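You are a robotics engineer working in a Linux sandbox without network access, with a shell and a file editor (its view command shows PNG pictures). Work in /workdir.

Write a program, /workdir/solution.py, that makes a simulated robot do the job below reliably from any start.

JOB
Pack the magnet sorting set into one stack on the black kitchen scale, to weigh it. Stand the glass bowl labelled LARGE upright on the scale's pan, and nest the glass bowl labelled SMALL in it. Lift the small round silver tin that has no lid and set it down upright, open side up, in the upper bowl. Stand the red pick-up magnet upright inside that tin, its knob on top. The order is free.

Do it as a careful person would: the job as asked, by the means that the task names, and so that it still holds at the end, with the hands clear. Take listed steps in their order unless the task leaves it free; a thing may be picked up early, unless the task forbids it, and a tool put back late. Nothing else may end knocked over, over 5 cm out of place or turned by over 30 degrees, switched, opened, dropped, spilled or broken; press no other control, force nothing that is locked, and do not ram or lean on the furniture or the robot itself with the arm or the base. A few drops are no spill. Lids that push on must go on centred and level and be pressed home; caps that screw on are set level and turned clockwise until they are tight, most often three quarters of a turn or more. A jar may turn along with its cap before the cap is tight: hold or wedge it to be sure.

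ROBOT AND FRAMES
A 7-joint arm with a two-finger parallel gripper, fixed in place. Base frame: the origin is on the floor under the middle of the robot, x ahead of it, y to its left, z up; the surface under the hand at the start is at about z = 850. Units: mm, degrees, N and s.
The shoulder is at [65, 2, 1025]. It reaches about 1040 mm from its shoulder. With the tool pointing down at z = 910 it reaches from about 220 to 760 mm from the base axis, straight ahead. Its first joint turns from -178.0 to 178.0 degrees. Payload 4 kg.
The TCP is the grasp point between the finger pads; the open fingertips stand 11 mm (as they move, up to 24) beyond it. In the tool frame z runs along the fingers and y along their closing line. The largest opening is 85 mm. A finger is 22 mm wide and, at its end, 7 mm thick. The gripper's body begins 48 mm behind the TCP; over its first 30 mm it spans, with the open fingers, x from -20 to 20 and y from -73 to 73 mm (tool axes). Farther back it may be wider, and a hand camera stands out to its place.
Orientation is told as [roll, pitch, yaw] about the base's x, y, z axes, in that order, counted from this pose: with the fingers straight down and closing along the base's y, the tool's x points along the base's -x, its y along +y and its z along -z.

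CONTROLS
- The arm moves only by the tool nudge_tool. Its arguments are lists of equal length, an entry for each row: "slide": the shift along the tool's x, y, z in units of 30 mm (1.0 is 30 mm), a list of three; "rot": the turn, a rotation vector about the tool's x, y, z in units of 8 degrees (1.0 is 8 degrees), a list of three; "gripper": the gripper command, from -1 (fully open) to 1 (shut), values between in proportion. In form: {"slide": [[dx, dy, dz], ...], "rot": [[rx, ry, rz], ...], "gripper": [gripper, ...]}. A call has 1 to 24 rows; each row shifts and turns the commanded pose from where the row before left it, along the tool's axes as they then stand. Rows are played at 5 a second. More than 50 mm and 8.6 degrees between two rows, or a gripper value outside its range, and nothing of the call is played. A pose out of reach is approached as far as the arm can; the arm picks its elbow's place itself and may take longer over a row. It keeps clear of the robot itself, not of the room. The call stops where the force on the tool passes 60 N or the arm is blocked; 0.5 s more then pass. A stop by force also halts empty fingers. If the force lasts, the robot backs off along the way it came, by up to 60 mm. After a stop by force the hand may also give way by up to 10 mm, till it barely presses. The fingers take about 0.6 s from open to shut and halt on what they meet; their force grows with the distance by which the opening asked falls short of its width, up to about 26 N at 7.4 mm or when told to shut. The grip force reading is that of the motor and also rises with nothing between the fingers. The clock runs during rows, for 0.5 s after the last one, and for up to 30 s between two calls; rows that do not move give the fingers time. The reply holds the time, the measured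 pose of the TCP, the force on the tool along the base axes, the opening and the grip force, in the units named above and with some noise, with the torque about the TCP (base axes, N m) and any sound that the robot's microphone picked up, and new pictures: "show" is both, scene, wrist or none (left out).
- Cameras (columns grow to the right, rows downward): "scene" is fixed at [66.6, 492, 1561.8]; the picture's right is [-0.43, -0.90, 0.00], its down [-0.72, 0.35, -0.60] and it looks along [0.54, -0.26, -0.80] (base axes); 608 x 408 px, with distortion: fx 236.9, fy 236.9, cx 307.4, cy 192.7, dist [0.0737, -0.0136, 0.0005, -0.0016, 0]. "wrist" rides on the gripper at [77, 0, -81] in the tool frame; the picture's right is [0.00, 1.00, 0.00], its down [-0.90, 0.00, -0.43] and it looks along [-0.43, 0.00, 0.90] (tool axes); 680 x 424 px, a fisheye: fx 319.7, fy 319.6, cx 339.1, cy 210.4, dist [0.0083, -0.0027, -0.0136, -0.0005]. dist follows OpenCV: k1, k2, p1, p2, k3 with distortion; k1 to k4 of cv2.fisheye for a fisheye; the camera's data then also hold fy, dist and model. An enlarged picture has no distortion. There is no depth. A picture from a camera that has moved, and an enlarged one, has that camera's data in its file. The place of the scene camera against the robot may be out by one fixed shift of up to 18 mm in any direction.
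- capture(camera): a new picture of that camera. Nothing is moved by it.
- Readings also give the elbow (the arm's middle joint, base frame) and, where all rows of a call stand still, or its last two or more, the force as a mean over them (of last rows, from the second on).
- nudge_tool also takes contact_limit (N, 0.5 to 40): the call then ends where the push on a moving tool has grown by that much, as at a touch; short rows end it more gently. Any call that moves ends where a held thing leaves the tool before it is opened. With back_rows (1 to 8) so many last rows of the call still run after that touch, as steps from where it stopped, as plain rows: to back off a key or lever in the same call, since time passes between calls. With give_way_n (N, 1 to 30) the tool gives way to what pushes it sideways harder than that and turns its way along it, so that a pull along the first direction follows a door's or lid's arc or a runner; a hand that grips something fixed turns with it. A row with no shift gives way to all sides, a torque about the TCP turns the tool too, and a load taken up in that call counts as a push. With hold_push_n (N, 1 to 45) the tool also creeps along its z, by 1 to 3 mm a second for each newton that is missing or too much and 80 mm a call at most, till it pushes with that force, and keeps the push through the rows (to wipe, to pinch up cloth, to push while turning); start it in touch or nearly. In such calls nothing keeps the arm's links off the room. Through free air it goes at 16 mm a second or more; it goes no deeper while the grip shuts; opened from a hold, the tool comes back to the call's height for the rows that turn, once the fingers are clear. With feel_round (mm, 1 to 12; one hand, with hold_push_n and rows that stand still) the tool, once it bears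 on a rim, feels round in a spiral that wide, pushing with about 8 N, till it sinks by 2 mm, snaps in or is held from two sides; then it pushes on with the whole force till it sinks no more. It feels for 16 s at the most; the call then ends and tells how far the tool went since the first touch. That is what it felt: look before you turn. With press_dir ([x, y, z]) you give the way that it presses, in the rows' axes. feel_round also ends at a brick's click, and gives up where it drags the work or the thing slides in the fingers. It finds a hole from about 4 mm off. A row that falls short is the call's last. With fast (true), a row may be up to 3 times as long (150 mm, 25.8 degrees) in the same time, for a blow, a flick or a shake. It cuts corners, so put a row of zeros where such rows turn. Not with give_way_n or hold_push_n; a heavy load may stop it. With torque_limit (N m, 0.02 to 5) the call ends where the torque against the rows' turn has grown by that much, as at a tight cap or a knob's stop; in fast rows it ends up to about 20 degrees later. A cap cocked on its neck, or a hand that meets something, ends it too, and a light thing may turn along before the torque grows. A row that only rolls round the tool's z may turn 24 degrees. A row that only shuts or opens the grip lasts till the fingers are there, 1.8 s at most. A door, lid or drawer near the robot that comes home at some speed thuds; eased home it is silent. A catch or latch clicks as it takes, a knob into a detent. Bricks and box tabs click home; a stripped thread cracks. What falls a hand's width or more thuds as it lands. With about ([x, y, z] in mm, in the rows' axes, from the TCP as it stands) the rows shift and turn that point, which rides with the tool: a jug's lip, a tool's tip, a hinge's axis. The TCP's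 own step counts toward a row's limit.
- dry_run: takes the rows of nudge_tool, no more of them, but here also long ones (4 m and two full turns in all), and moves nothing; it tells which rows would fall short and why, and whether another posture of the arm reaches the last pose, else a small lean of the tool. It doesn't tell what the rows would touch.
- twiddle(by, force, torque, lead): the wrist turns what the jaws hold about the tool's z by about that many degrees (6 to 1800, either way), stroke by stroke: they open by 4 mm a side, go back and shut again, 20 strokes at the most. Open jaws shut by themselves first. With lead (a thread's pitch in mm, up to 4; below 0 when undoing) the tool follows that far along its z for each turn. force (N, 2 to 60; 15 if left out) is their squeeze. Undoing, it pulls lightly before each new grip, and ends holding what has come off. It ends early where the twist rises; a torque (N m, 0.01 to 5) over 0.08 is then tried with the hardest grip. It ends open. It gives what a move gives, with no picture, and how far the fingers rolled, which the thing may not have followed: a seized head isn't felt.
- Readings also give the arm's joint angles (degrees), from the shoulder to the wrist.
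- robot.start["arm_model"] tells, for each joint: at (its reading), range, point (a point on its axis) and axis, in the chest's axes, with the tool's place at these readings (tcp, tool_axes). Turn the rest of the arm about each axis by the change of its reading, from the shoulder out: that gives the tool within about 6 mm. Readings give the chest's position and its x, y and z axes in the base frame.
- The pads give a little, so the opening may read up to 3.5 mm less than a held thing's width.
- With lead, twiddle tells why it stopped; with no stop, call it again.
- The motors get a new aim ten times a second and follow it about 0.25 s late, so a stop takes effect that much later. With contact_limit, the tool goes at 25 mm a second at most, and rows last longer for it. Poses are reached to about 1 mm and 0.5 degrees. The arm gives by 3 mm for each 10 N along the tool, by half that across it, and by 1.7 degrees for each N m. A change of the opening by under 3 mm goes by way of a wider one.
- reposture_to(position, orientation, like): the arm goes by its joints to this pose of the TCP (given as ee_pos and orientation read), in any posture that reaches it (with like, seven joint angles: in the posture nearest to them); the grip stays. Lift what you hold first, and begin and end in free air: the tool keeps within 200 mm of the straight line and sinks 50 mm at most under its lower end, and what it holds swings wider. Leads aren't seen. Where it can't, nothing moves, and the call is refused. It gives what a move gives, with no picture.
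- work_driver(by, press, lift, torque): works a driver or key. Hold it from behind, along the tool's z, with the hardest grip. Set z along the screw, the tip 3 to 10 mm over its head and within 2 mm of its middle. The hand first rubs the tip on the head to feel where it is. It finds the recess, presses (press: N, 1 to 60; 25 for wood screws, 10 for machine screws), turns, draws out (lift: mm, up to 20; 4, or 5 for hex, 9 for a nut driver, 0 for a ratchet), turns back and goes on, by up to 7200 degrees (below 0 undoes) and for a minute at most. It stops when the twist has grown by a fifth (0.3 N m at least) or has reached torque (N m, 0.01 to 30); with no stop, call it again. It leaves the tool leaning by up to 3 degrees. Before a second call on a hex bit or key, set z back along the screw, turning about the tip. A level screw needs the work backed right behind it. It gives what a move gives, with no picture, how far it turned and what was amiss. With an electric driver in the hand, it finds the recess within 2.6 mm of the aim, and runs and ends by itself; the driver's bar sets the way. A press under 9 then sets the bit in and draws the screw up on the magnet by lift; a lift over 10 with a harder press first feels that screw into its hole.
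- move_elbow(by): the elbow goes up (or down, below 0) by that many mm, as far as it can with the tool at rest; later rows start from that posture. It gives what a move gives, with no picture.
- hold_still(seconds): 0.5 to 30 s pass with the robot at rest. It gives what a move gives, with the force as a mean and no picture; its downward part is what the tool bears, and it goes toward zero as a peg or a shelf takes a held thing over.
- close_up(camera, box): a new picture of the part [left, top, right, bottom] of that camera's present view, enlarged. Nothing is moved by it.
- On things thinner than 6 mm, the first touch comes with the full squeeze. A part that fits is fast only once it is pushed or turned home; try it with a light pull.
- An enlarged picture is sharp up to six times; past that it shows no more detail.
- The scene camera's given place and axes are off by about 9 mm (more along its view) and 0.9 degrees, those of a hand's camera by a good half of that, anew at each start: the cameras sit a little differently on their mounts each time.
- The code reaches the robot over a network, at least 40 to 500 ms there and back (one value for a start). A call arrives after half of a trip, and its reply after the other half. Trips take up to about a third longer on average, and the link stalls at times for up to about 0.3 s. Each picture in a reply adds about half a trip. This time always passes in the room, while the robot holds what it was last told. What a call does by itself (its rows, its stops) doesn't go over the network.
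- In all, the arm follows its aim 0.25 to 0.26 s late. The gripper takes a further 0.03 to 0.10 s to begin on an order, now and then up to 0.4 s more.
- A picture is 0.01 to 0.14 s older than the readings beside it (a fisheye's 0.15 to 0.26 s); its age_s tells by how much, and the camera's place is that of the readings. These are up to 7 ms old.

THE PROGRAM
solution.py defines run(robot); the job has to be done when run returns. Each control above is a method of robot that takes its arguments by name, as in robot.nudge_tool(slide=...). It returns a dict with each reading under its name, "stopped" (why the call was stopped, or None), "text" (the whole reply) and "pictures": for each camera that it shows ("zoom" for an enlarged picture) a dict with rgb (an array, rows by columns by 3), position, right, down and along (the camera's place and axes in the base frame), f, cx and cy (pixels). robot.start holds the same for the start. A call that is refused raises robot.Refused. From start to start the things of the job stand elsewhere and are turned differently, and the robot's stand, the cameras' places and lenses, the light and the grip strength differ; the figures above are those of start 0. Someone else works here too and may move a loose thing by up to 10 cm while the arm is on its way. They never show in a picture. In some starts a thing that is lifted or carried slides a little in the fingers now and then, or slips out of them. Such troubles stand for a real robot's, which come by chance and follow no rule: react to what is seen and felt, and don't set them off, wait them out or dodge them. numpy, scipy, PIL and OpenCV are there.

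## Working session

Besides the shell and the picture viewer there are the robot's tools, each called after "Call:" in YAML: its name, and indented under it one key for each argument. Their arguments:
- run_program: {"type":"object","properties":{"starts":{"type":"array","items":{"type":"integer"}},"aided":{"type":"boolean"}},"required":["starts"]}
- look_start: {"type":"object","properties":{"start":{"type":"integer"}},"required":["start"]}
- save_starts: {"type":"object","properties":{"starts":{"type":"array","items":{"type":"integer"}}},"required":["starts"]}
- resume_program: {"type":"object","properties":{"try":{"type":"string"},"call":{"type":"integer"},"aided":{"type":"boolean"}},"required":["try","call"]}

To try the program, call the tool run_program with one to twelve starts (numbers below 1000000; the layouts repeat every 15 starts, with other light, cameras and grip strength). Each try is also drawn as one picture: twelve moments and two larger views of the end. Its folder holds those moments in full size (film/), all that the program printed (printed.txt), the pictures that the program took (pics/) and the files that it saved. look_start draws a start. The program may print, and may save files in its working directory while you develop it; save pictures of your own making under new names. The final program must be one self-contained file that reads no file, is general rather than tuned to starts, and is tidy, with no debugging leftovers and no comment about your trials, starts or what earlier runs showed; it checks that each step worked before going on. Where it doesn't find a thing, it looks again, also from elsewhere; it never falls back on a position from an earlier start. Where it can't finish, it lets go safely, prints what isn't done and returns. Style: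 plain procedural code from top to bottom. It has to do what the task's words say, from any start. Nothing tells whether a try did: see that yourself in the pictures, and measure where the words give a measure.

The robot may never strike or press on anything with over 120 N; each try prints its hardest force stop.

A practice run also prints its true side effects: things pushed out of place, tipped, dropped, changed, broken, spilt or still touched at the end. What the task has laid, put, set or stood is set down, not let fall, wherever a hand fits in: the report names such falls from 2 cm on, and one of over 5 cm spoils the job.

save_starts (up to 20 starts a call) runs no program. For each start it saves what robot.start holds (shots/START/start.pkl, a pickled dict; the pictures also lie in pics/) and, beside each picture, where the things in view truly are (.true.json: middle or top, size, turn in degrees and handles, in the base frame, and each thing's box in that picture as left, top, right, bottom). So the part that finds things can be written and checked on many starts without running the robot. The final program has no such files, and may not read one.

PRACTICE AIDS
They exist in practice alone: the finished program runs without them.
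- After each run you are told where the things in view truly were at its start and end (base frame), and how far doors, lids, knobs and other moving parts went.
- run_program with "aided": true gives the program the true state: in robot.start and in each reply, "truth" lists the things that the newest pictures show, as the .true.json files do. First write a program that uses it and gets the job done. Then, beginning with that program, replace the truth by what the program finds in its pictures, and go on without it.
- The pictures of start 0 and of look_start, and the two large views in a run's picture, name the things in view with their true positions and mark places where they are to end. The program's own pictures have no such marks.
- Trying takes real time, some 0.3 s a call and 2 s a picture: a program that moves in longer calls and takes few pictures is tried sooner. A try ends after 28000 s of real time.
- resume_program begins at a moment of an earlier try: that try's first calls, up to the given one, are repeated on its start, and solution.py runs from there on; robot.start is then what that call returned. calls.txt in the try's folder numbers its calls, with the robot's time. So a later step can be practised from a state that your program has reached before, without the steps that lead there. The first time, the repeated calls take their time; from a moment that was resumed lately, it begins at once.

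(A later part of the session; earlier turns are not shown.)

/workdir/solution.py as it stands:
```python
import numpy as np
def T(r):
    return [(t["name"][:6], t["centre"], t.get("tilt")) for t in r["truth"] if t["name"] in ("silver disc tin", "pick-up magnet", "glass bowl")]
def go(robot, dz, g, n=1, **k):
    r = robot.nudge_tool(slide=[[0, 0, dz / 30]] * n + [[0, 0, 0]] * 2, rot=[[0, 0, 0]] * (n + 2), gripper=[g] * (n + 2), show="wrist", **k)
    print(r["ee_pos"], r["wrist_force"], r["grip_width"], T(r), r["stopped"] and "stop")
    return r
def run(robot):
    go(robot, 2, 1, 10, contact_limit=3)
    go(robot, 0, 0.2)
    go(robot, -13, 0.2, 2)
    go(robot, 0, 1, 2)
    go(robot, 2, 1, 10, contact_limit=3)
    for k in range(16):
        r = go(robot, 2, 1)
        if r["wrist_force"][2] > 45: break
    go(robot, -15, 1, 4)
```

```bash
cd /workdir/dev && cat build.py && cat dbg.py && cat cam.py && cat rings.py
```

```text
import re,sys
parts=[open(f'/workdir/dev/{n}.py').read() for n in ('cam','rings','things','job')]
parts=[re.sub(r'^from (cam|rings|things) import \*\n','',p,flags=re.M) for p in parts]
head,body=[],[]
for p in parts:
    k=p.index('# -------'); head.append(p[:k].strip()); body.append(p[k:].strip())
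src='"""Stack the magnet sorting set on the kitchen scale: LARGE bowl, SMALL bowl, open tin, pick-up magnet."""\n'+'\n\n'.join(head)+'\n\n\n'+'\n\n\n'.join(body)+'\n'
for a in sys.argv[1:]: src+=open(f'/workdir/dev/{a}.py').read()
open('/workdir/solution.py','w').write(src); compile(src,'s','exec'); print(len(src.splitlines()),'lines')


# ======== development logging
import pickle, time, sys, traceback
LOG = []
np.set_printoptions(precision=1, suppress=True, linewidth=200)
TR = {}
def _truth(reply):
    T = reply.get("truth")
    if not T: return
    state["truth"] = T
    b = [t for t in T if t["name"] == "glass bowl"]
    if len(b) == 2: TR["LARGE"], TR["SMALL"] = b
    for t in T:
        for k, n in (("tin", "silver disc tin"), ("magnet", "pick-up magnet"), ("scale", "kitchen scale pan")):
            if t["name"] == n: TR[k] = t
def _ts(name):
    t = TR.get(name)
    return "" if t is None else "TRUE %s tilt %s" % (t.get("centre", t.get("top")), t.get("tilt"))
def _mid(name, f):
    if f is None: return "None"
    h = {"tin": -9.3, "magnet": 22.3, "scale": 0}.get(name, -27)
    return "%s tilt %.0f q %.2f" % (f["centre"] + h * f["axis"], tilt_of(f["axis"]), f.get("quality", 0))
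DEPTH = [0]
def P(*a): print("%6.1f" % state.get("t", 0), " " * DEPTH[0], *a, file=OUT); OUT.flush()
_note = note
def note(reply):
    state["t"] = reply.get("time", 0)
    if reply.get("stopped"): P("stopped:", reply["stopped"][:60], reply["ee_pos"], reply["wrist_force"], "w", reply["grip_width"])
    if "short" in reply.get("text", "") or "reach" in reply.get("text", ""): P("TEXT", reply["text"][:300].replace("\n", " | "))
    if reply.get("pictures"): _truth(reply)
    return _note(reply)
def _keep(pic, kind):
    q = {k: v for k, v in pic.items() if k not in ("free", "rgb")}
    q["jpg"] = cv2.imencode(".jpg", pic["rgb"], [cv2.IMWRITE_JPEG_QUALITY, 97, cv2.IMWRITE_JPEG_SAMPLING_FACTOR, cv2.IMWRITE_JPEG_SAMPLING_FACTOR_444])[1]
    LOG.append(dict(pic=q, kind=kind, truth=state.get("truth"), known={k: dict(v) for k, v in known.items()}, held=state.get("held"),
                    by=[f.name for f in traceback.extract_stack() if f.name[0] != "_" and f.name != "wrapped"][-5:-1]))
    pic["n"] = len(LOG) - 1
    return pic
_snap, _enl = snap, enlarged
def snap(robot): return _keep(_snap(robot), "wide")
def enlarged(robot, pic, point, radius): return _keep(_enl(robot, pic, point, radius), "zoom")
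def _wrap(fn, before=None, after=None):
    f = globals()[fn]
    def wrapped(*a, **k):
        if before: P(fn, before(*a)); DEPTH[0] += 1
        try: r = f(*a, **k)
        finally:
            if before: DEPTH[0] -= 1
        if after: P(fn + " ->", after(r, *a))
        return r
    globals()[fn] = wrapped
_wrap("refit", None, lambda r, pic, name, *a: "#%s %s %s %s" % (pic.get("n"), name, _mid(name, r), _ts(name)))
_wrap("rough_fits", None, lambda r, pic, name, *a: "#%s %s %s" % (pic.get("n"), name, [_mid(name, f) for f in r[:3]]))
_wrap("read_label", None, lambda r, *a: {k: round(v, 2) for k, v in r[0].items()})
_wrap("sightings", None, lambda r, name, *a: (name, r))
_wrap("scale_score", None, lambda r, pic, *a: "#%s %.2f %s" % (pic.get("n"), r[0], r[1]))
_wrap("find", lambda r, n: n, lambda r, rb, n: (r, _mid(n, known.get(n)), _ts(n)))
_wrap("pick", lambda r, n: n, lambda r, rb, n: (r, state["opening"]))
_wrap("choose_grasp", None, lambda r, n, t, *a: (r[0] - heading(t["centre"]), r[1]))
_wrap("carry", None, lambda r, rb, n, g, m: (r, state["tcp"], state["opening"]))
_wrap("still_held", None, lambda r, rb, n, m: (r, "#%d" % (len(LOG) - 1), _mid(n, held_pose()), "sag %.0f" % angle_between(state["held"]["axis"], state["gripped"]["axis"]), _ts(n)))
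_wrap("press_home", lambda r: "", lambda r, rb: r)
_wrap("base_unmoved", None, lambda r, *a: r)
_wrap("put_on_stack", lambda r, n: n)
_wrap("set_down", lambda r, n, f: (n, f))
_wrap("lower", None, lambda r, rb, n, s: "%.1f seat %s" % (foot_of(n, held_pose())[2] - s[2], s))
_wrap("check_stack", lambda r, n: "", lambda r, rb, n: state["done"])
_wrap("reposture", None, lambda r, *a: r)
for _f in globals().get("EXTRA", []): _wrap(_f, lambda *a: "", lambda r, *a: r)
_run = run
def run(robot):
    global OUT
    OUT = open("out.txt", "w")
    try: _run(robot)
    except Exception:
        traceback.print_exc(file=OUT); raise
    finally:
        try: P("END", *["%s %s" % (n, _ts(n)) for n in STACK])
        except Exception: pass
        OUT.flush(); pickle.dump(dict(log=LOG, mount=state["mount"], balance=state.get("balance")), open("log.pkl", "wb"))

import cv2
import numpy as np
from scipy import ndimage
from scipy.optimize import least_squares
from scipy.spatial.transform import Rotation

DESK = 850.0
UP = np.array([0.0, 0.0, 1.0])
OUT_OF_SIGHT = -2e4
SHOULDER = np.array([60.0, 0.0, 1025.0])
state = {"mount": np.zeros(6)}
known = {}


# ---------------------------------------------------------------- cameras

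def turn(vector):
    """Rotation matrix of a rotation vector in degrees."""
    return Rotation.from_rotvec(vector, degrees=True).as_matrix()


def unit(v):
    return v / np.linalg.norm(v, axis=-1, keepdims=True)


def apart(a, b):
    """Distance between two points as seen from above."""
    return float(np.hypot(a[0] - b[0], a[1] - b[1]))


def camera_pose(pic, mount=None):
    """Place and axes (columns) of the hand camera, corrected for how it sits on its mount."""
    mount = state["mount"] if mount is None else mount
    axes = np.column_stack([pic["right"], pic["down"], pic["along"]])
    return np.asarray(pic["position"]) + axes @ mount[:3], axes @ turn(mount[3:])


def fisheye_angle(angle, k):
    s = angle * angle
    return angle * (1 + s * (k[0] + s * (k[1] + s * (k[2] + s * k[3]))))


def project(pic, points):
    """Pixels of base-frame points; those that the lens can't see land far outside."""
    origin, axes = camera_pose(pic)
    x, y, z = np.moveaxis((np.asarray(points, float) - origin) @ axes, -1, 0)
    side = np.hypot(x, y) + 1e-9
    angle = np.arctan2(side, z)
    if pic.get("model") == "fisheye":
        gain = fisheye_angle(angle, pic["dist"]) / side
    else:
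        gain = 1 / np.maximum(z, 1e-3)
    pixels = np.stack([pic["cx"] + pic["f"] * x * gain, pic["cy"] + pic.get("fy", pic["f"]) * y * gain], -1)
    return np.where((angle < 1.2)[..., None], pixels, OUT_OF_SIGHT)


def lens_rays(pic, pixels):
    """Unit rays through pixels, in the camera's own axes."""
    pixels = np.asarray(pixels, float)
    a = (pixels[..., 0] - pic["cx"]) / pic["f"]
    b = (pixels[..., 1] - pic["cy"]) / pic.get("fy", pic["f"])
    if pic.get("model") != "fisheye":
        return unit(np.stack([a, b, np.ones_like(a)], -1))
    bent = np.hypot(a, b) + 1e-9
    angle = bent.copy()
    for _ in range(8):
        angle = angle + bent - fisheye_angle(angle, pic["dist"])
    return np.stack([a / bent * np.sin(angle), b / bent * np.sin(angle), np.cos(angle)], -1)


def on_level(pic, pixels, z):
    """Where the rays through pixels meet the level z."""
    origin, axes = camera_pose(pic)
    rays = lens_rays(pic, pixels) @ axes.T
    return origin + rays * ((z - origin[2]) / np.minimum(rays[..., 2:], -1e-3))


def sample(image, pixels):
    pixels = pixels.astype(np.float32)
    return cv2.remap(image, pixels[..., 0], pixels[..., 1], cv2.INTER_LINEAR)


def free_view(pic):
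    """Mask of a hand picture: true where neither the gripper nor the lens's edge is."""
    if "free" not in pic:
        rows, cols = pic["rgb"].shape[:2]
        free = np.zeros((rows, cols), np.uint8)
        free[2:-2, 2:-2] = 1
        if pic.get("model") == "fisheye":
            v, u = np.mgrid[:rows, :cols]
            free[np.hypot(u - pic["cx"], v - pic["cy"]) > 1.05 * pic["f"]] = 0
        half, tip = pic["opening"] / 2, tip_length(pic["opening"])
        finger = [(x, y, z) for x in (-13, 13) for y, z in
                  ((half - 1, tip + 2), (half + 10, tip + 2), (half + 16, tip - 38), (half - 1, tip - 42))]
        linkage = [(x, y, z) for x in (-19, 19) for y, z in
                   ((half, tip - 38), (half + 26, tip - 34), (half / 2 + 58, -46), (8, -48))]
        for part in (finger, linkage):
            for side in (-1, 1):
                pixels = project(pic, pic["tcp"] + (np.array(part) * [1, side, 1]) @ pic["tool"].T)
                pixels = pixels[pixels[:, 0] > OUT_OF_SIGHT]
                if len(pixels) > 2:
                    cv2.fillConvexPoly(free, cv2.convexHull(pixels.astype(np.int32)), 0)
        pic["free"] = free.astype(np.float32)
    return pic["free"]


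def tip_length(opening):
    """How far the fingertips stand beyond the TCP."""
    return float(np.interp(opening, [0, 21, 40, 60, 85], [24, 24, 22.4, 18.8, 11]))


def top_view(pic, z, xs, ys):
    """The picture as seen from straight above on the level z (rows along x), and where that is valid."""
    x, y = np.meshgrid(xs, ys, indexing="ij")
    pixels = project(pic, np.stack([x, y, np.full_like(x, z)], -1))
    valid = sample(free_view(pic), pixels) > 0.99
    return sample(pic["rgb"], pixels), valid


def calibrate(pics):
    """Find how the hand camera sits on its mount, from marks on the desk seen in several pictures."""
    step, half, reach = 1.5, 11, 14
    xs, ys = np.arange(100, 950, step), np.arange(-800, 800, step)
    level = DESK + 8
    tops = []
    for pic in pics:
        rgb, valid = top_view(pic, level, xs, ys)
        grey = np.log(rgb.astype(np.float32).mean(2) + 20)
        origin = camera_pose(pic)[0]
        valid &= np.hypot(xs[:, None] - origin[0], ys[None] - origin[1]) < 1.3 * (origin[2] - level)
        valid = ndimage.minimum_filter(valid, 2 * half + 17, mode="constant")
        valid[:half + reach] = valid[-half - reach:] = valid[:, :half + reach] = valid[:, -half - reach:] = False
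        tops.append((cv2.GaussianBlur(grey, (0, 0), 1.0) - cv2.GaussianBlur(grey, (0, 0), 6.0), valid))
    tracks = []
    for i, (image, valid) in enumerate(tops):
        corners = cv2.goodFeaturesToTrack(image, 120, 0.002, 12, mask=valid.astype(np.uint8), blockSize=9)
        for c, r in ([] if corners is None else corners[:, 0].astype(int)):
            patch = image[r - half:r + half + 1, c - half:c + half + 1]
            seen = {i: (r, c)}
            for j, (other, other_valid) in enumerate(tops):
                if j == i or not other_valid[r, c]:
                    continue
                n = half + reach
                match = cv2.matchTemplate(other[r - n:r + n + 1, c - n:c + n + 1], patch, cv2.TM_CCOEFF_NORMED)
                a, b = np.unravel_index(match.argmax(), match.shape)
                if match[a, b] > 0.85 and 0 < a < 2 * reach and 0 < b < 2 * reach:
                    seen[j] = (r - reach + a + peak_offset(match[a - 1:a + 2, b]),
                               c - reach + b + peak_offset(match[a, b - 1:b + 2]))
            if len(seen) > 1:
                tracks.append(seen)
    rays = np.zeros((len(tracks), len(pics), 3))
    for t, seen in enumerate(tracks):
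        for j, (r, c) in seen.items():
            rays[t, j] = lens_rays(pics[j], project(pics[j], [xs[0] + r * step, ys[0] + c * step, level]))
    used = np.abs(rays).sum(2) > 0

    def misses(mount):
        origins, axes = map(np.array, zip(*[camera_pose(pic, mount) for pic in pics]))
        d = np.einsum("jab,tjb->tja", axes, rays)
        across = (np.eye(3) - d[..., :, None] * d[..., None, :]) * used[..., None, None]
        marks = np.linalg.solve(across.sum(1) + 1e-9 * np.eye(3), np.einsum("tjab,jb->ta", across, origins)[..., None])
        return np.einsum("tjab,tjb->tja", across, marks[:, None, :, 0] - origins)[used].ravel()

    def seated(twist):
        """The mount with this twist and with the shift that puts the finger pads where they are seen."""
        origin, axes = camera_pose(pics[0], np.r_[0, 0, 0, twist])
        normals = unit(np.cross(edge_ways, edge_rays @ axes.T))
        shift = np.linalg.lstsq(normals, np.sum(normals * (edge_points - origin), 1), rcond=None)[0]
        return np.r_[shift @ camera_pose(pics[0], np.zeros(6))[1], twist]

    state["mount"] = least_squares(lambda m: np.r_[misses(m), m / [20, 20, 20, 2, 2, 2]], np.zeros(6),
                                   loss="soft_l1", f_scale=0.5).x
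    for _ in range(2):
        edge_points, edge_ways, edge_rays = pad_edges(pics)
        fit = least_squares(lambda t: np.r_[misses(seated(t)), t / 2], state["mount"][3:], loss="cauchy", f_scale=0.4)
        state["mount"] = seated(fit.x)


def pad_edges(pics):
    """Edges of the open finger pads: a point on each, its direction, and the lens ray along which it is seen."""
    pic = pics[0]
    brightest = np.max([p["rgb"].mean(2) for p in pics], 0).astype(np.float32)
    image = cv2.GaussianBlur(np.log(brightest + 30), (0, 0), 0.7)
    half, tip = pic["opening"] / 2, tip_length(pic["opening"])
    offsets = np.arange(-6, 6.01, 0.05)
    found = []
    for y in (-half, half):
        for ends in (([-7, y, tip], [7, y, tip]), ([-11, y, tip - 20], [-11, y, tip - 5])):
            points = pic["tcp"] + np.linspace(*ends, 15) @ pic["tool"].T
            way = unit(points[-1] - points[0])
            inward = unit(np.cross(way, points[7] - camera_pose(pic)[0]))
            inward *= np.sign(inward @ (pic["tcp"] - points[7]))
            profile = sample(image, project(pic, points[:, None] + offsets[None, :, None] * inward)).mean(0)
            offset = offsets[ndimage.gaussian_filter1d(profile, 4, order=1).argmax()]
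            found.append((points[7], way, lens_rays(pic, project(pic, points[7] + offset * inward))))
    return map(np.array, zip(*found))


def peak_offset(three):
    curve = three[0] - 2 * three[1] + three[2]
    return float(0.5 * (three[0] - three[2]) / curve) if curve < 0 else 0.0
from cam import *

BOWL_RING = {"radius": 51.3, "width": 2.8, "sign": -1.0, "cap": 0.3}
TIN_RING = {"radius": 18.85, "width": 1.5, "sign": 1.0, "cap": 0.3}


# ---------------------------------------------------------------- rims

def tipping(axis):
    """The shortest rotation that takes straight up to this axis."""
    about = np.cross(UP, axis)
    sine = np.linalg.norm(about)
    if sine < 1e-9:
        return np.eye(3) if axis[2] > 0 else turn([180, 0, 0])
    return turn(about / sine * np.degrees(np.arctan2(sine, axis[2])))


def angle_between(a, b):
    return float(np.degrees(np.arccos(np.clip(a @ b, -1, 1))))


def tilt_of(axis):
    return angle_between(axis, UP)


def spokes(axis, count):
    """Unit vectors all round an axis."""
    angles = np.arange(count) * 2 * np.pi / count
    return np.stack([np.cos(angles), np.sin(angles), np.zeros(count)], -1) @ tipping(axis).T


def leaning_axes(*tilts):
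    """Straight up, and axes that lean by these angles to all sides."""
    axes = [UP]
    for tilt in np.radians(tilts):
        axes += list(np.cos(tilt) * UP + np.sin(tilt) * spokes(UP, int(np.ceil(26 * np.sin(tilt)))))
    return axes


def log_grey(rgb, blur):
    return cv2.GaussianBlur(np.log(rgb.astype(np.float32).mean(2) + 12), (0, 0), blur)


def dark_lines(pic):
    """How strongly each pixel lies on or beside a thin dark line, from 0 to 1."""
    disc = cv2.getStructuringElement(cv2.MORPH_ELLIPSE, (15, 15))
    lines = np.minimum(cv2.morphologyEx(log_grey(pic["rgb"], 1.0), cv2.MORPH_BLACKHAT, disc) / 0.4, 1)
    return cv2.GaussianBlur(cv2.dilate(lines, np.ones((5, 5))), (0, 0), 1.5)


def best_peaks(score, count, apart):
    """Indices of the highest points of a map that lie apart from each other."""
    peaks = np.argwhere((score == ndimage.maximum_filter(score, 2 * apart + 1)) & (score > 0))
    return [tuple(p) for p in sorted(peaks, key=lambda p: -score[tuple(p)])[:count]]


def search_ring(pic, ring, middle, reach, heights, axes=(UP,), count=3):
    """The likeliest places of a rim within reach of a point: a list of (score, centre, axis)."""
    origin = camera_pose(pic)[0]
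    level = float(np.mean(heights))
    step = ring["width"] / 3
    margin = reach + 1.6 * ring["radius"]
    xs, ys = (np.arange(m - margin, m + margin, step) for m in middle[:2])
    rgb, valid = top_view(pic, level, xs, ys)
    image = ring["sign"] * log_grey(rgb, 0.8)
    valid = ndimage.minimum_filter(valid, 9, mode="constant")
    lines = []
    for dx, dy, _ in 4 * spokes(UP, 16)[:8]:
        sides = [cv2.warpAffine(image, np.float32([[1, 0, s * dy], [0, 1, s * dx]]), image.shape[::-1]) for s in (-1, 1)]
        line = np.clip((image - np.maximum(*sides)) / ring["cap"], 0, 1)
        lines.append(np.where(valid, cv2.GaussianBlur(cv2.dilate(line, np.ones((3, 3))), (0, 0), 1.0), 0.1))
    gx, gy = (np.arange(m - reach, m + reach + 0.1, 2 * step) for m in middle[:2])
    shapes = [(z, axis) for z in heights for axis in axes]
    scores = np.zeros((len(shapes), len(gx), len(gy)), np.float32)
    for score, (z, axis) in zip(scores, shapes):
        for k, (dx, dy, dz) in enumerate(ring["radius"] * spokes(axis, 32)):
            gain = (level - origin[2]) / (z + dz - origin[2])
            rows = np.rint((origin[0] + (gx + dx - origin[0]) * gain - xs[0]) / step).astype(int)
            cols = np.rint((origin[1] + (gy + dy - origin[1]) * gain - ys[0]) / step).astype(int)
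            score += lines[(k + 1) // 2 % 8].take(rows, 0, mode="clip").take(cols, 1, mode="clip") / 32
    best, which = scores.max(0), scores.argmax(0)
    return [(float(best[r, c]), np.array([gx[r], gy[c], shapes[which[r, c]][0]]), shapes[which[r, c]][1])
            for r, c in best_peaks(best, count, 3)]


def fit_ring(pic, ring, centre, axis, level=False):
    """Fit a rim from a first guess (if level, only its x and y); quality is the share of its visible part that matches."""
    origin = camera_pose(pic)[0]
    radius, width = ring["radius"], ring["width"]
    image = ring["sign"] * log_grey(pic["rgb"], max(0.5, 0.18 * width * pic["f"] / np.linalg.norm(centre - origin)))
    centre, axis = np.array(centre, float), np.array(axis, float)
    offsets = np.arange(-40, 41) * width / 8
    quality, seen = 0.0, np.zeros(1)
    for limit in width * np.array([2.0, 1.4, 1.0, 0.6, 0.6]):
        out = spokes(axis, 180)
        points = centre + radius * out
        across = unit(np.cross(np.cross(axis, out), points - origin))
        pixels = project(pic, points[:, None] + offsets[None, :, None] * across[:, None])
        seen = sample(free_view(pic), pixels)[:, 30:51].min(1) > 0.99
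        profile = ndimage.uniform_filter1d(sample(image, pixels), 3, axis=0, mode="wrap")
        left, right = np.roll(profile, 8, 1), np.roll(profile, -8, 1)
        line = profile - 0.7 * np.maximum(left, right) - 0.3 * np.minimum(left, right)
        line[:, np.abs(offsets) > limit] = -1
        shift = offsets[line.argmax(1)]
        weight = np.clip(line.max(1) / ring["cap"], 0, 1) * seen
        if seen.sum() < 30 or weight.sum() < 5:
            return {"centre": centre, "axis": axis, "quality": 0.0, "seen": float(seen.mean())}
        quality = float(np.mean((weight[seen] > 0.25) & (np.abs(shift[seen]) < 0.3 * width)))
        tips = tipping(axis)[:, :2].T
        slopes = np.column_stack([across] + [radius * np.sum(np.cross(t, out) * across, 1) for t in tips])
        stiffness = np.diag([0.02, 0.02] + ([1e5] * 3 if level else [0.02, 3.0, 3.0]))
        change = np.zeros(5)
        for _ in range(6):
            trust = weight / (1 + ((slopes @ change - shift) / (0.3 * limit)) ** 2)
            change = np.linalg.solve(slopes.T @ (slopes * trust[:, None]) + stiffness ** 2, slopes.T @ (trust * shift))
        centre, axis = centre + change[:3], turn(np.degrees(change[3:] @ tips)) @ axis
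    return {"centre": centre, "axis": axis, "quality": quality, "seen": float(seen.mean())}
```

```bash
cd /workdir/dev && cat things.py
```

```text
from rings import *

PAN = DESK + 18
SCALE_HALF = np.array([110.0, 85.0])
MAGNET_PROFILE = [(8.9, 7), (8.9, 7.8), (6.2, 12), (5.2, 19), (5.2, 30), (7.6, 33), (9.7, 36), (10.4, 39), (10.1, 42), (8.6, 44.4), (0, 45)]
STROKES = {
    "A": [[(0, 1), (0.1, 0), (0.9, 0), (1, 1)], [(0, 0.5), (1, 0.5)]],
    "E": [[(1, 0), (0, 0), (0, 1), (1, 1)], [(0, 0.5), (0.8, 0.5)]],
    "G": [[(1, 0), (0, 0), (0, 1), (1, 1), (1, 0.5), (0.5, 0.5)]],
    "L": [[(0, 0), (0, 1), (1, 1)]],
    "M": [[(-0.25, 1), (-0.15, 0), (0.5, 0.55), (1.15, 0), (1.25, 1)]],
    "R": [[(0, 1), (0, 0), (1, 0), (1, 0.5), (0, 0.5), (1, 1)]],
    "S": [[(1, 0), (0, 0), (0, 0.5), (1, 0.5), (1, 1), (0, 1)]],
}


# ---------------------------------------------------------------- colours

def learn_colour_cast(pics):
    """Take the colour of the wooden desk as the reference for all later colours."""
    views = [top_view(pic, DESK, np.arange(200, 700, 5.0), np.arange(-500, 500, 5.0)) for pic in pics]
    wood = np.median(np.concatenate([rgb[valid] for rgb, valid in views]), 0)
    state["balance"] = (np.array([170, 144, 119]) / wood).astype(np.float32)


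def hues(rgb, blur=0.8):
    """Brightness, and the ratios green to red and blue to green, without the camera's colour cast."""
    r, g, b = cv2.split(cv2.GaussianBlur(rgb.astype(np.float32), (0, 0), blur) * state["balance"] + 3)
    return (r + g + b) / 3, g / r, b / g


def pink_mask(rgb):
    bright, green, blue = hues(rgb)
    return (bright > 40) & (green > 0.33) & (green < 0.7) & (blue > 1.03)


def red_mask(rgb):
    bright, green, blue = hues(rgb)
    return (bright > 5) & (green < 0.64) & (blue > 0.68) & (blue < 1.06)


# ---------------------------------------------------------------- the scale

def scale_score(pic, step=3.0):
    """The best match of the scale's outline in a picture: (score, middle of the body, its long direction)."""
    xs, ys = np.arange(60, 1000, step), np.arange(-900, 900, step)
    rgb, valid = top_view(pic, PAN, xs, ys)
    origin = camera_pose(pic)[0]
    valid &= np.hypot(xs[:, None] - origin[0], ys[None] - origin[1]) < 1.5 * (origin[2] - PAN)
    bright, green, blue = hues(rgb)
    black = np.clip((85 - bright) / 25, 0, 1)
    grey = np.clip((green * blue - 0.76) / 0.12, 0, 1)
    body = np.where(valid, 2 * np.maximum(black, 0.8 * grey) - 1, 0).astype(np.float32)
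    u, v = np.mgrid[-160:160.1:step, -160:160.1:step]
    best = (-1.0, None, None)
    for way in spokes(UP, 90)[:45]:
        beyond = np.maximum(np.abs(u * way[0] + v * way[1]) - SCALE_HALF[0], np.abs(v * way[0] - u * way[1]) - SCALE_HALF[1])
        bands = [(beyond > 0) & (beyond < 14), (beyond < 0) & (beyond > -14), beyond < -14]
        kernel = sum(weight * band / band.sum() for weight, band in zip((-0.45, 0.35, 0.2), bands))
        score = cv2.filter2D(body, -1, kernel.astype(np.float32), borderType=cv2.BORDER_CONSTANT)
        r, c = np.unravel_index(score.argmax(), score.shape)
        if score[r, c] > best[0]:
            best = (float(score[r, c]), np.array([xs[r], ys[c], PAN]), way)
    return best


def pan_middle(pic, middle, way):
    """The pan's middle: it lies off the body's middle, away from the pale green display."""
    along, across = np.meshgrid(np.arange(78, 97.0), np.arange(-24, 25.0))
    greenness = []
    for end in (way, -way):
        patch = middle + along[..., None] * end + across[..., None] * np.cross(UP, end)
        bright, green, blue = hues(sample(pic["rgb"], project(pic, patch)))
        greenness.append(np.mean((green / blue > 1.1) & (green > 0.98) & (bright > 60)))
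    return middle - 18 * way * np.clip(5 * (greenness[0] - greenness[1]), -1, 1)


# ---------------------------------------------------------------- labels

def read_label(pic, bowl):
    """How well the words LARGE and SMALL match the writing on a bowl's wall, and the way from its axis to the label."""
    depths, out = np.arange(2, 28, 0.25), spokes(bowl["axis"], 1200)[::-1]
    out = np.concatenate([out, out[:200]])
    wall = bowl["centre"] + (49.5 - 0.23 * depths)[:, None, None] * out - depths[:, None, None] * bowl["axis"]
    pixels = project(pic, wall)
    rgb = sample(pic["rgb"], pixels)
    pink = pink_mask(rgb) & (sample(free_view(pic), pixels) > 0.99)
    paper = ndimage.uniform_filter(pink.astype(np.float32), 31) > 0.4
    ink = -log_grey(rgb, 1.5)
    matches = {}
    for letter, strokes in STROKES.items():
        drawn = np.zeros((41, 37), np.float32)
        cv2.polylines(drawn, [np.int32(np.array(s) * [21, 29] + [7.5, 6]) for s in strokes], False, 1.0, 4)
        match = cv2.matchTemplate(ink, cv2.GaussianBlur(drawn, (0, 0), 1.5), cv2.TM_CCOEFF_NORMED)
        matches[letter] = ndimage.maximum_filter(match * paper[20:-20, 18:-18], 11)
    scores = {word: float(np.mean([matches[letter][:, 33 * k:33 * k + 1200] for k, letter in enumerate(word)], 0).max())
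              for word in ("LARGE", "SMALL")}
    return scores, pink[:, :1200].mean(0) @ out[:1200] / 200


# ---------------------------------------------------------------- the magnet

def magnet_field():
    """Signed distance from the magnet's red part, over its axis (rows) and radius (columns), in steps of 0.1 mm."""
    if "field" not in state:
        outline = np.array([(0, MAGNET_PROFILE[0][1])] + MAGNET_PROFILE)
        solid = np.zeros((1100, 500), np.uint8)
        cv2.fillPoly(solid, [np.int32(np.rint(10 * (outline + [0, 30])))], 1)
        field = ndimage.distance_transform_edt(1 - solid) - ndimage.distance_transform_edt(solid)
        state["field"] = ndimage.gaussian_filter(field / 10, 2)
    return state["field"]


def magnet_gaps(origin, rays, foot, axis):
    """By how much each ray passes the magnet's red part (below 0: goes through it)."""
    nearest = rays @ (foot + 26 * axis - origin)
    points = origin - foot + (nearest[:, None] + np.arange(-22, 22.1, 0.8))[..., None] * rays[:, None]
    height = points @ axis
    radius = np.sqrt(np.maximum(np.sum(points ** 2, -1) - height ** 2, 0))
    return ndimage.map_coordinates(magnet_field(), [10 * (height + 30), 10 * radius], order=1, mode="nearest").min(1)


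def red_blobs(pic):
    """Red patches of about the magnet's size: for each its middle pixel and the pixels of its free outline."""
    free = free_view(pic) > 0.99
    scale = pic["f"] / (camera_pose(pic)[0][2] - DESK)
    size = 2 * int(1.2 * scale) + 1
    red = cv2.morphologyEx(red_mask(pic["rgb"]).astype(np.uint8), cv2.MORPH_OPEN,
                           cv2.getStructuringElement(cv2.MORPH_ELLIPSE, (size, size)))
    slope = ndimage.gaussian_gradient_magnitude(np.log(hues(pic["rgb"])[1]), 1.0)
    crisp = ndimage.minimum_filter(free, size + 2, mode="constant") & (ndimage.maximum_filter(slope, 3) > 0.1)
    blobs = []
    for contour in cv2.findContours(red * free, cv2.RETR_EXTERNAL, cv2.CHAIN_APPROX_NONE)[0]:
        pixels = contour[:, 0]
        outline = pixels[crisp[pixels[:, 1], pixels[:, 0]]]
        if cv2.contourArea(contour) > 60 * scale ** 2 and len(outline) > 20:
            blobs.append((pixels.mean(0), outline[::1 + len(outline) // 90].astype(float)))
    return blobs


def fit_magnet(pic, outline, foot, axis, stiffness):
    """Fit the magnet to an outline from a first guess, which holds its three shifts and two tilts as stiffly as told."""
    origin, axes = camera_pose(pic)
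    rays = lens_rays(pic, outline) @ axes.T
    tips = tipping(axis)[:, :2].T

    def pose(x):
        turned = turn(x[3:] @ tips) @ axis
        return foot + 26 * (axis - turned) + x[:3], turned

    def misses(x):
        return magnet_gaps(origin, rays, *pose(x))

    change = np.zeros(5)
    for slack in (4, 4, 2, 2, 1, 1, 0.5, 0.5, 0.3, 0.3, 0.3):
        gaps = misses(change)
        slopes = np.column_stack([(misses(change + d) - misses(change - d)) / 0.5 for d in 0.25 * np.eye(5)])
        trust = 1 / (1 + (gaps / slack) ** 2)
        stiff = np.diag(np.square(stiffness))
        step = np.linalg.solve(slopes.T @ (slopes * trust[:, None]) + stiff + 0.002 * np.eye(5),
                               slopes.T @ (trust * gaps) + stiff @ change)
        change = change - step / max(1.0, np.abs(step / [8, 8, 8, 20, 20]).max())
    centre, turned = pose(change)
    return {"centre": centre, "axis": turned, "quality": float(np.mean(np.abs(misses(change)) < 0.7))}


def magnets_in(pic, near, reach, level=DESK):
    """Fits of the magnet, standing or else lying, to the red patches within reach of a point."""
    fits = []
    for middle, outline in red_blobs(pic):
        point = on_level(pic, middle, level + 30)
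        if apart(point, near) > reach:
            continue
        fit = fit_magnet(pic, outline, point - 30 * UP, UP, [0.02, 0.02, 0.1, 0.1, 0.1])
        if fit["quality"] < 0.85 or tilt_of(fit["axis"]) > 10:
            point = on_level(pic, middle, level + 12)
            lying = [fit_magnet(pic, outline, point - 28 * way, way, [0.02, 0.02, 0.1, 0.03, 0.03]) for way in spokes(UP, 6)]
            fit = max([fit] + lying, key=lambda f: f["quality"])
        fits.append(fit)
    return fits


# ---------------------------------------------------------------- sightings from afar

def bowl_sightings(pic):
    """Dark rims next to pink patches."""
    pink = cv2.dilate((pink_mask(pic["rgb"]) * free_view(pic)).astype(np.uint8), np.ones((5, 5)))
    _, _, stats, middles = cv2.connectedComponentsWithStats(pink)
    patches = sorted(zip(stats[1:, cv2.CC_STAT_AREA], middles[1:].tolist()), reverse=True)[:5]
    points = [on_level(pic, middle, DESK + 50) for area, middle in patches if area > 50]
    return [(score, centre) for point in points if on_desk(point, 60)
            for score, centre, _ in search_ring(pic, BOWL_RING, point, 65, DESK + np.array([55, 67, 80]), count=1)]


def tin_sightings(pic, step=2.0):
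    """Round grey patches of the tin's size on a ground that isn't grey."""
    xs, ys = np.arange(100, 950, step), np.arange(-850, 850, step)
    rgb, valid = top_view(pic, DESK + 22, xs, ys)
    bright, green, blue = hues(rgb)
    radius = np.hypot(*np.mgrid[-40:40.1:step, -40:40.1:step])
    disc, ground = (np.float32(m / m.sum()) for m in (radius < 18, (radius > 27) & (radius < 38)))
    greyness = np.minimum(green * blue, 2 - green * blue).clip(0.6, 0.98) * np.clip(bright / 45, 0.75, 1)
    around = cv2.filter2D(greyness, -1, ground)
    spread = np.sqrt(np.abs(cv2.filter2D(greyness ** 2, -1, ground) - around ** 2))
    score = 5 * (cv2.filter2D(greyness, -1, disc) - around - spread) * ndimage.minimum_filter(valid, 31)
    return [(float(score[r, c]), np.array([xs[r], ys[c], DESK + 25])) for r, c in best_peaks(score, 4, 12)]


def magnet_sightings(pic):
    return [(fit["quality"] - tilt_of(fit["axis"]) / 400, fit["centre"]) for fit in magnets_in(pic, pic["tcp"], 700)]


def on_desk(point, margin=0):
    """Whether the arm can get at a point."""
    return point[0] > 120 - margin and apart(point, SHOULDER) < 900 + margin


def sightings(name, pics):
    """The places that are worth a close look for a thing, the likeliest first."""
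    finder, least = {"scale": (lambda pic: [scale_score(pic)[:2]], 0.45), "tin": (tin_sightings, 0.45),
                     "magnet": (magnet_sightings, 0.38)}.get(name, (bowl_sightings, 0.3))
    found = [s for pic in pics for s in finder(pic) if s[0] > least and on_desk(s[1])]
    middle = known["scale"]["centre"] if "scale" in known else state["tcp"]
    places = []
    for _, place in sorted(found, key=lambda s: apart(s[1], middle) / 2000 - s[0]):
        if all(apart(place, other) > 45 for other in places):
            places.append(place)
    return places[:4]
```

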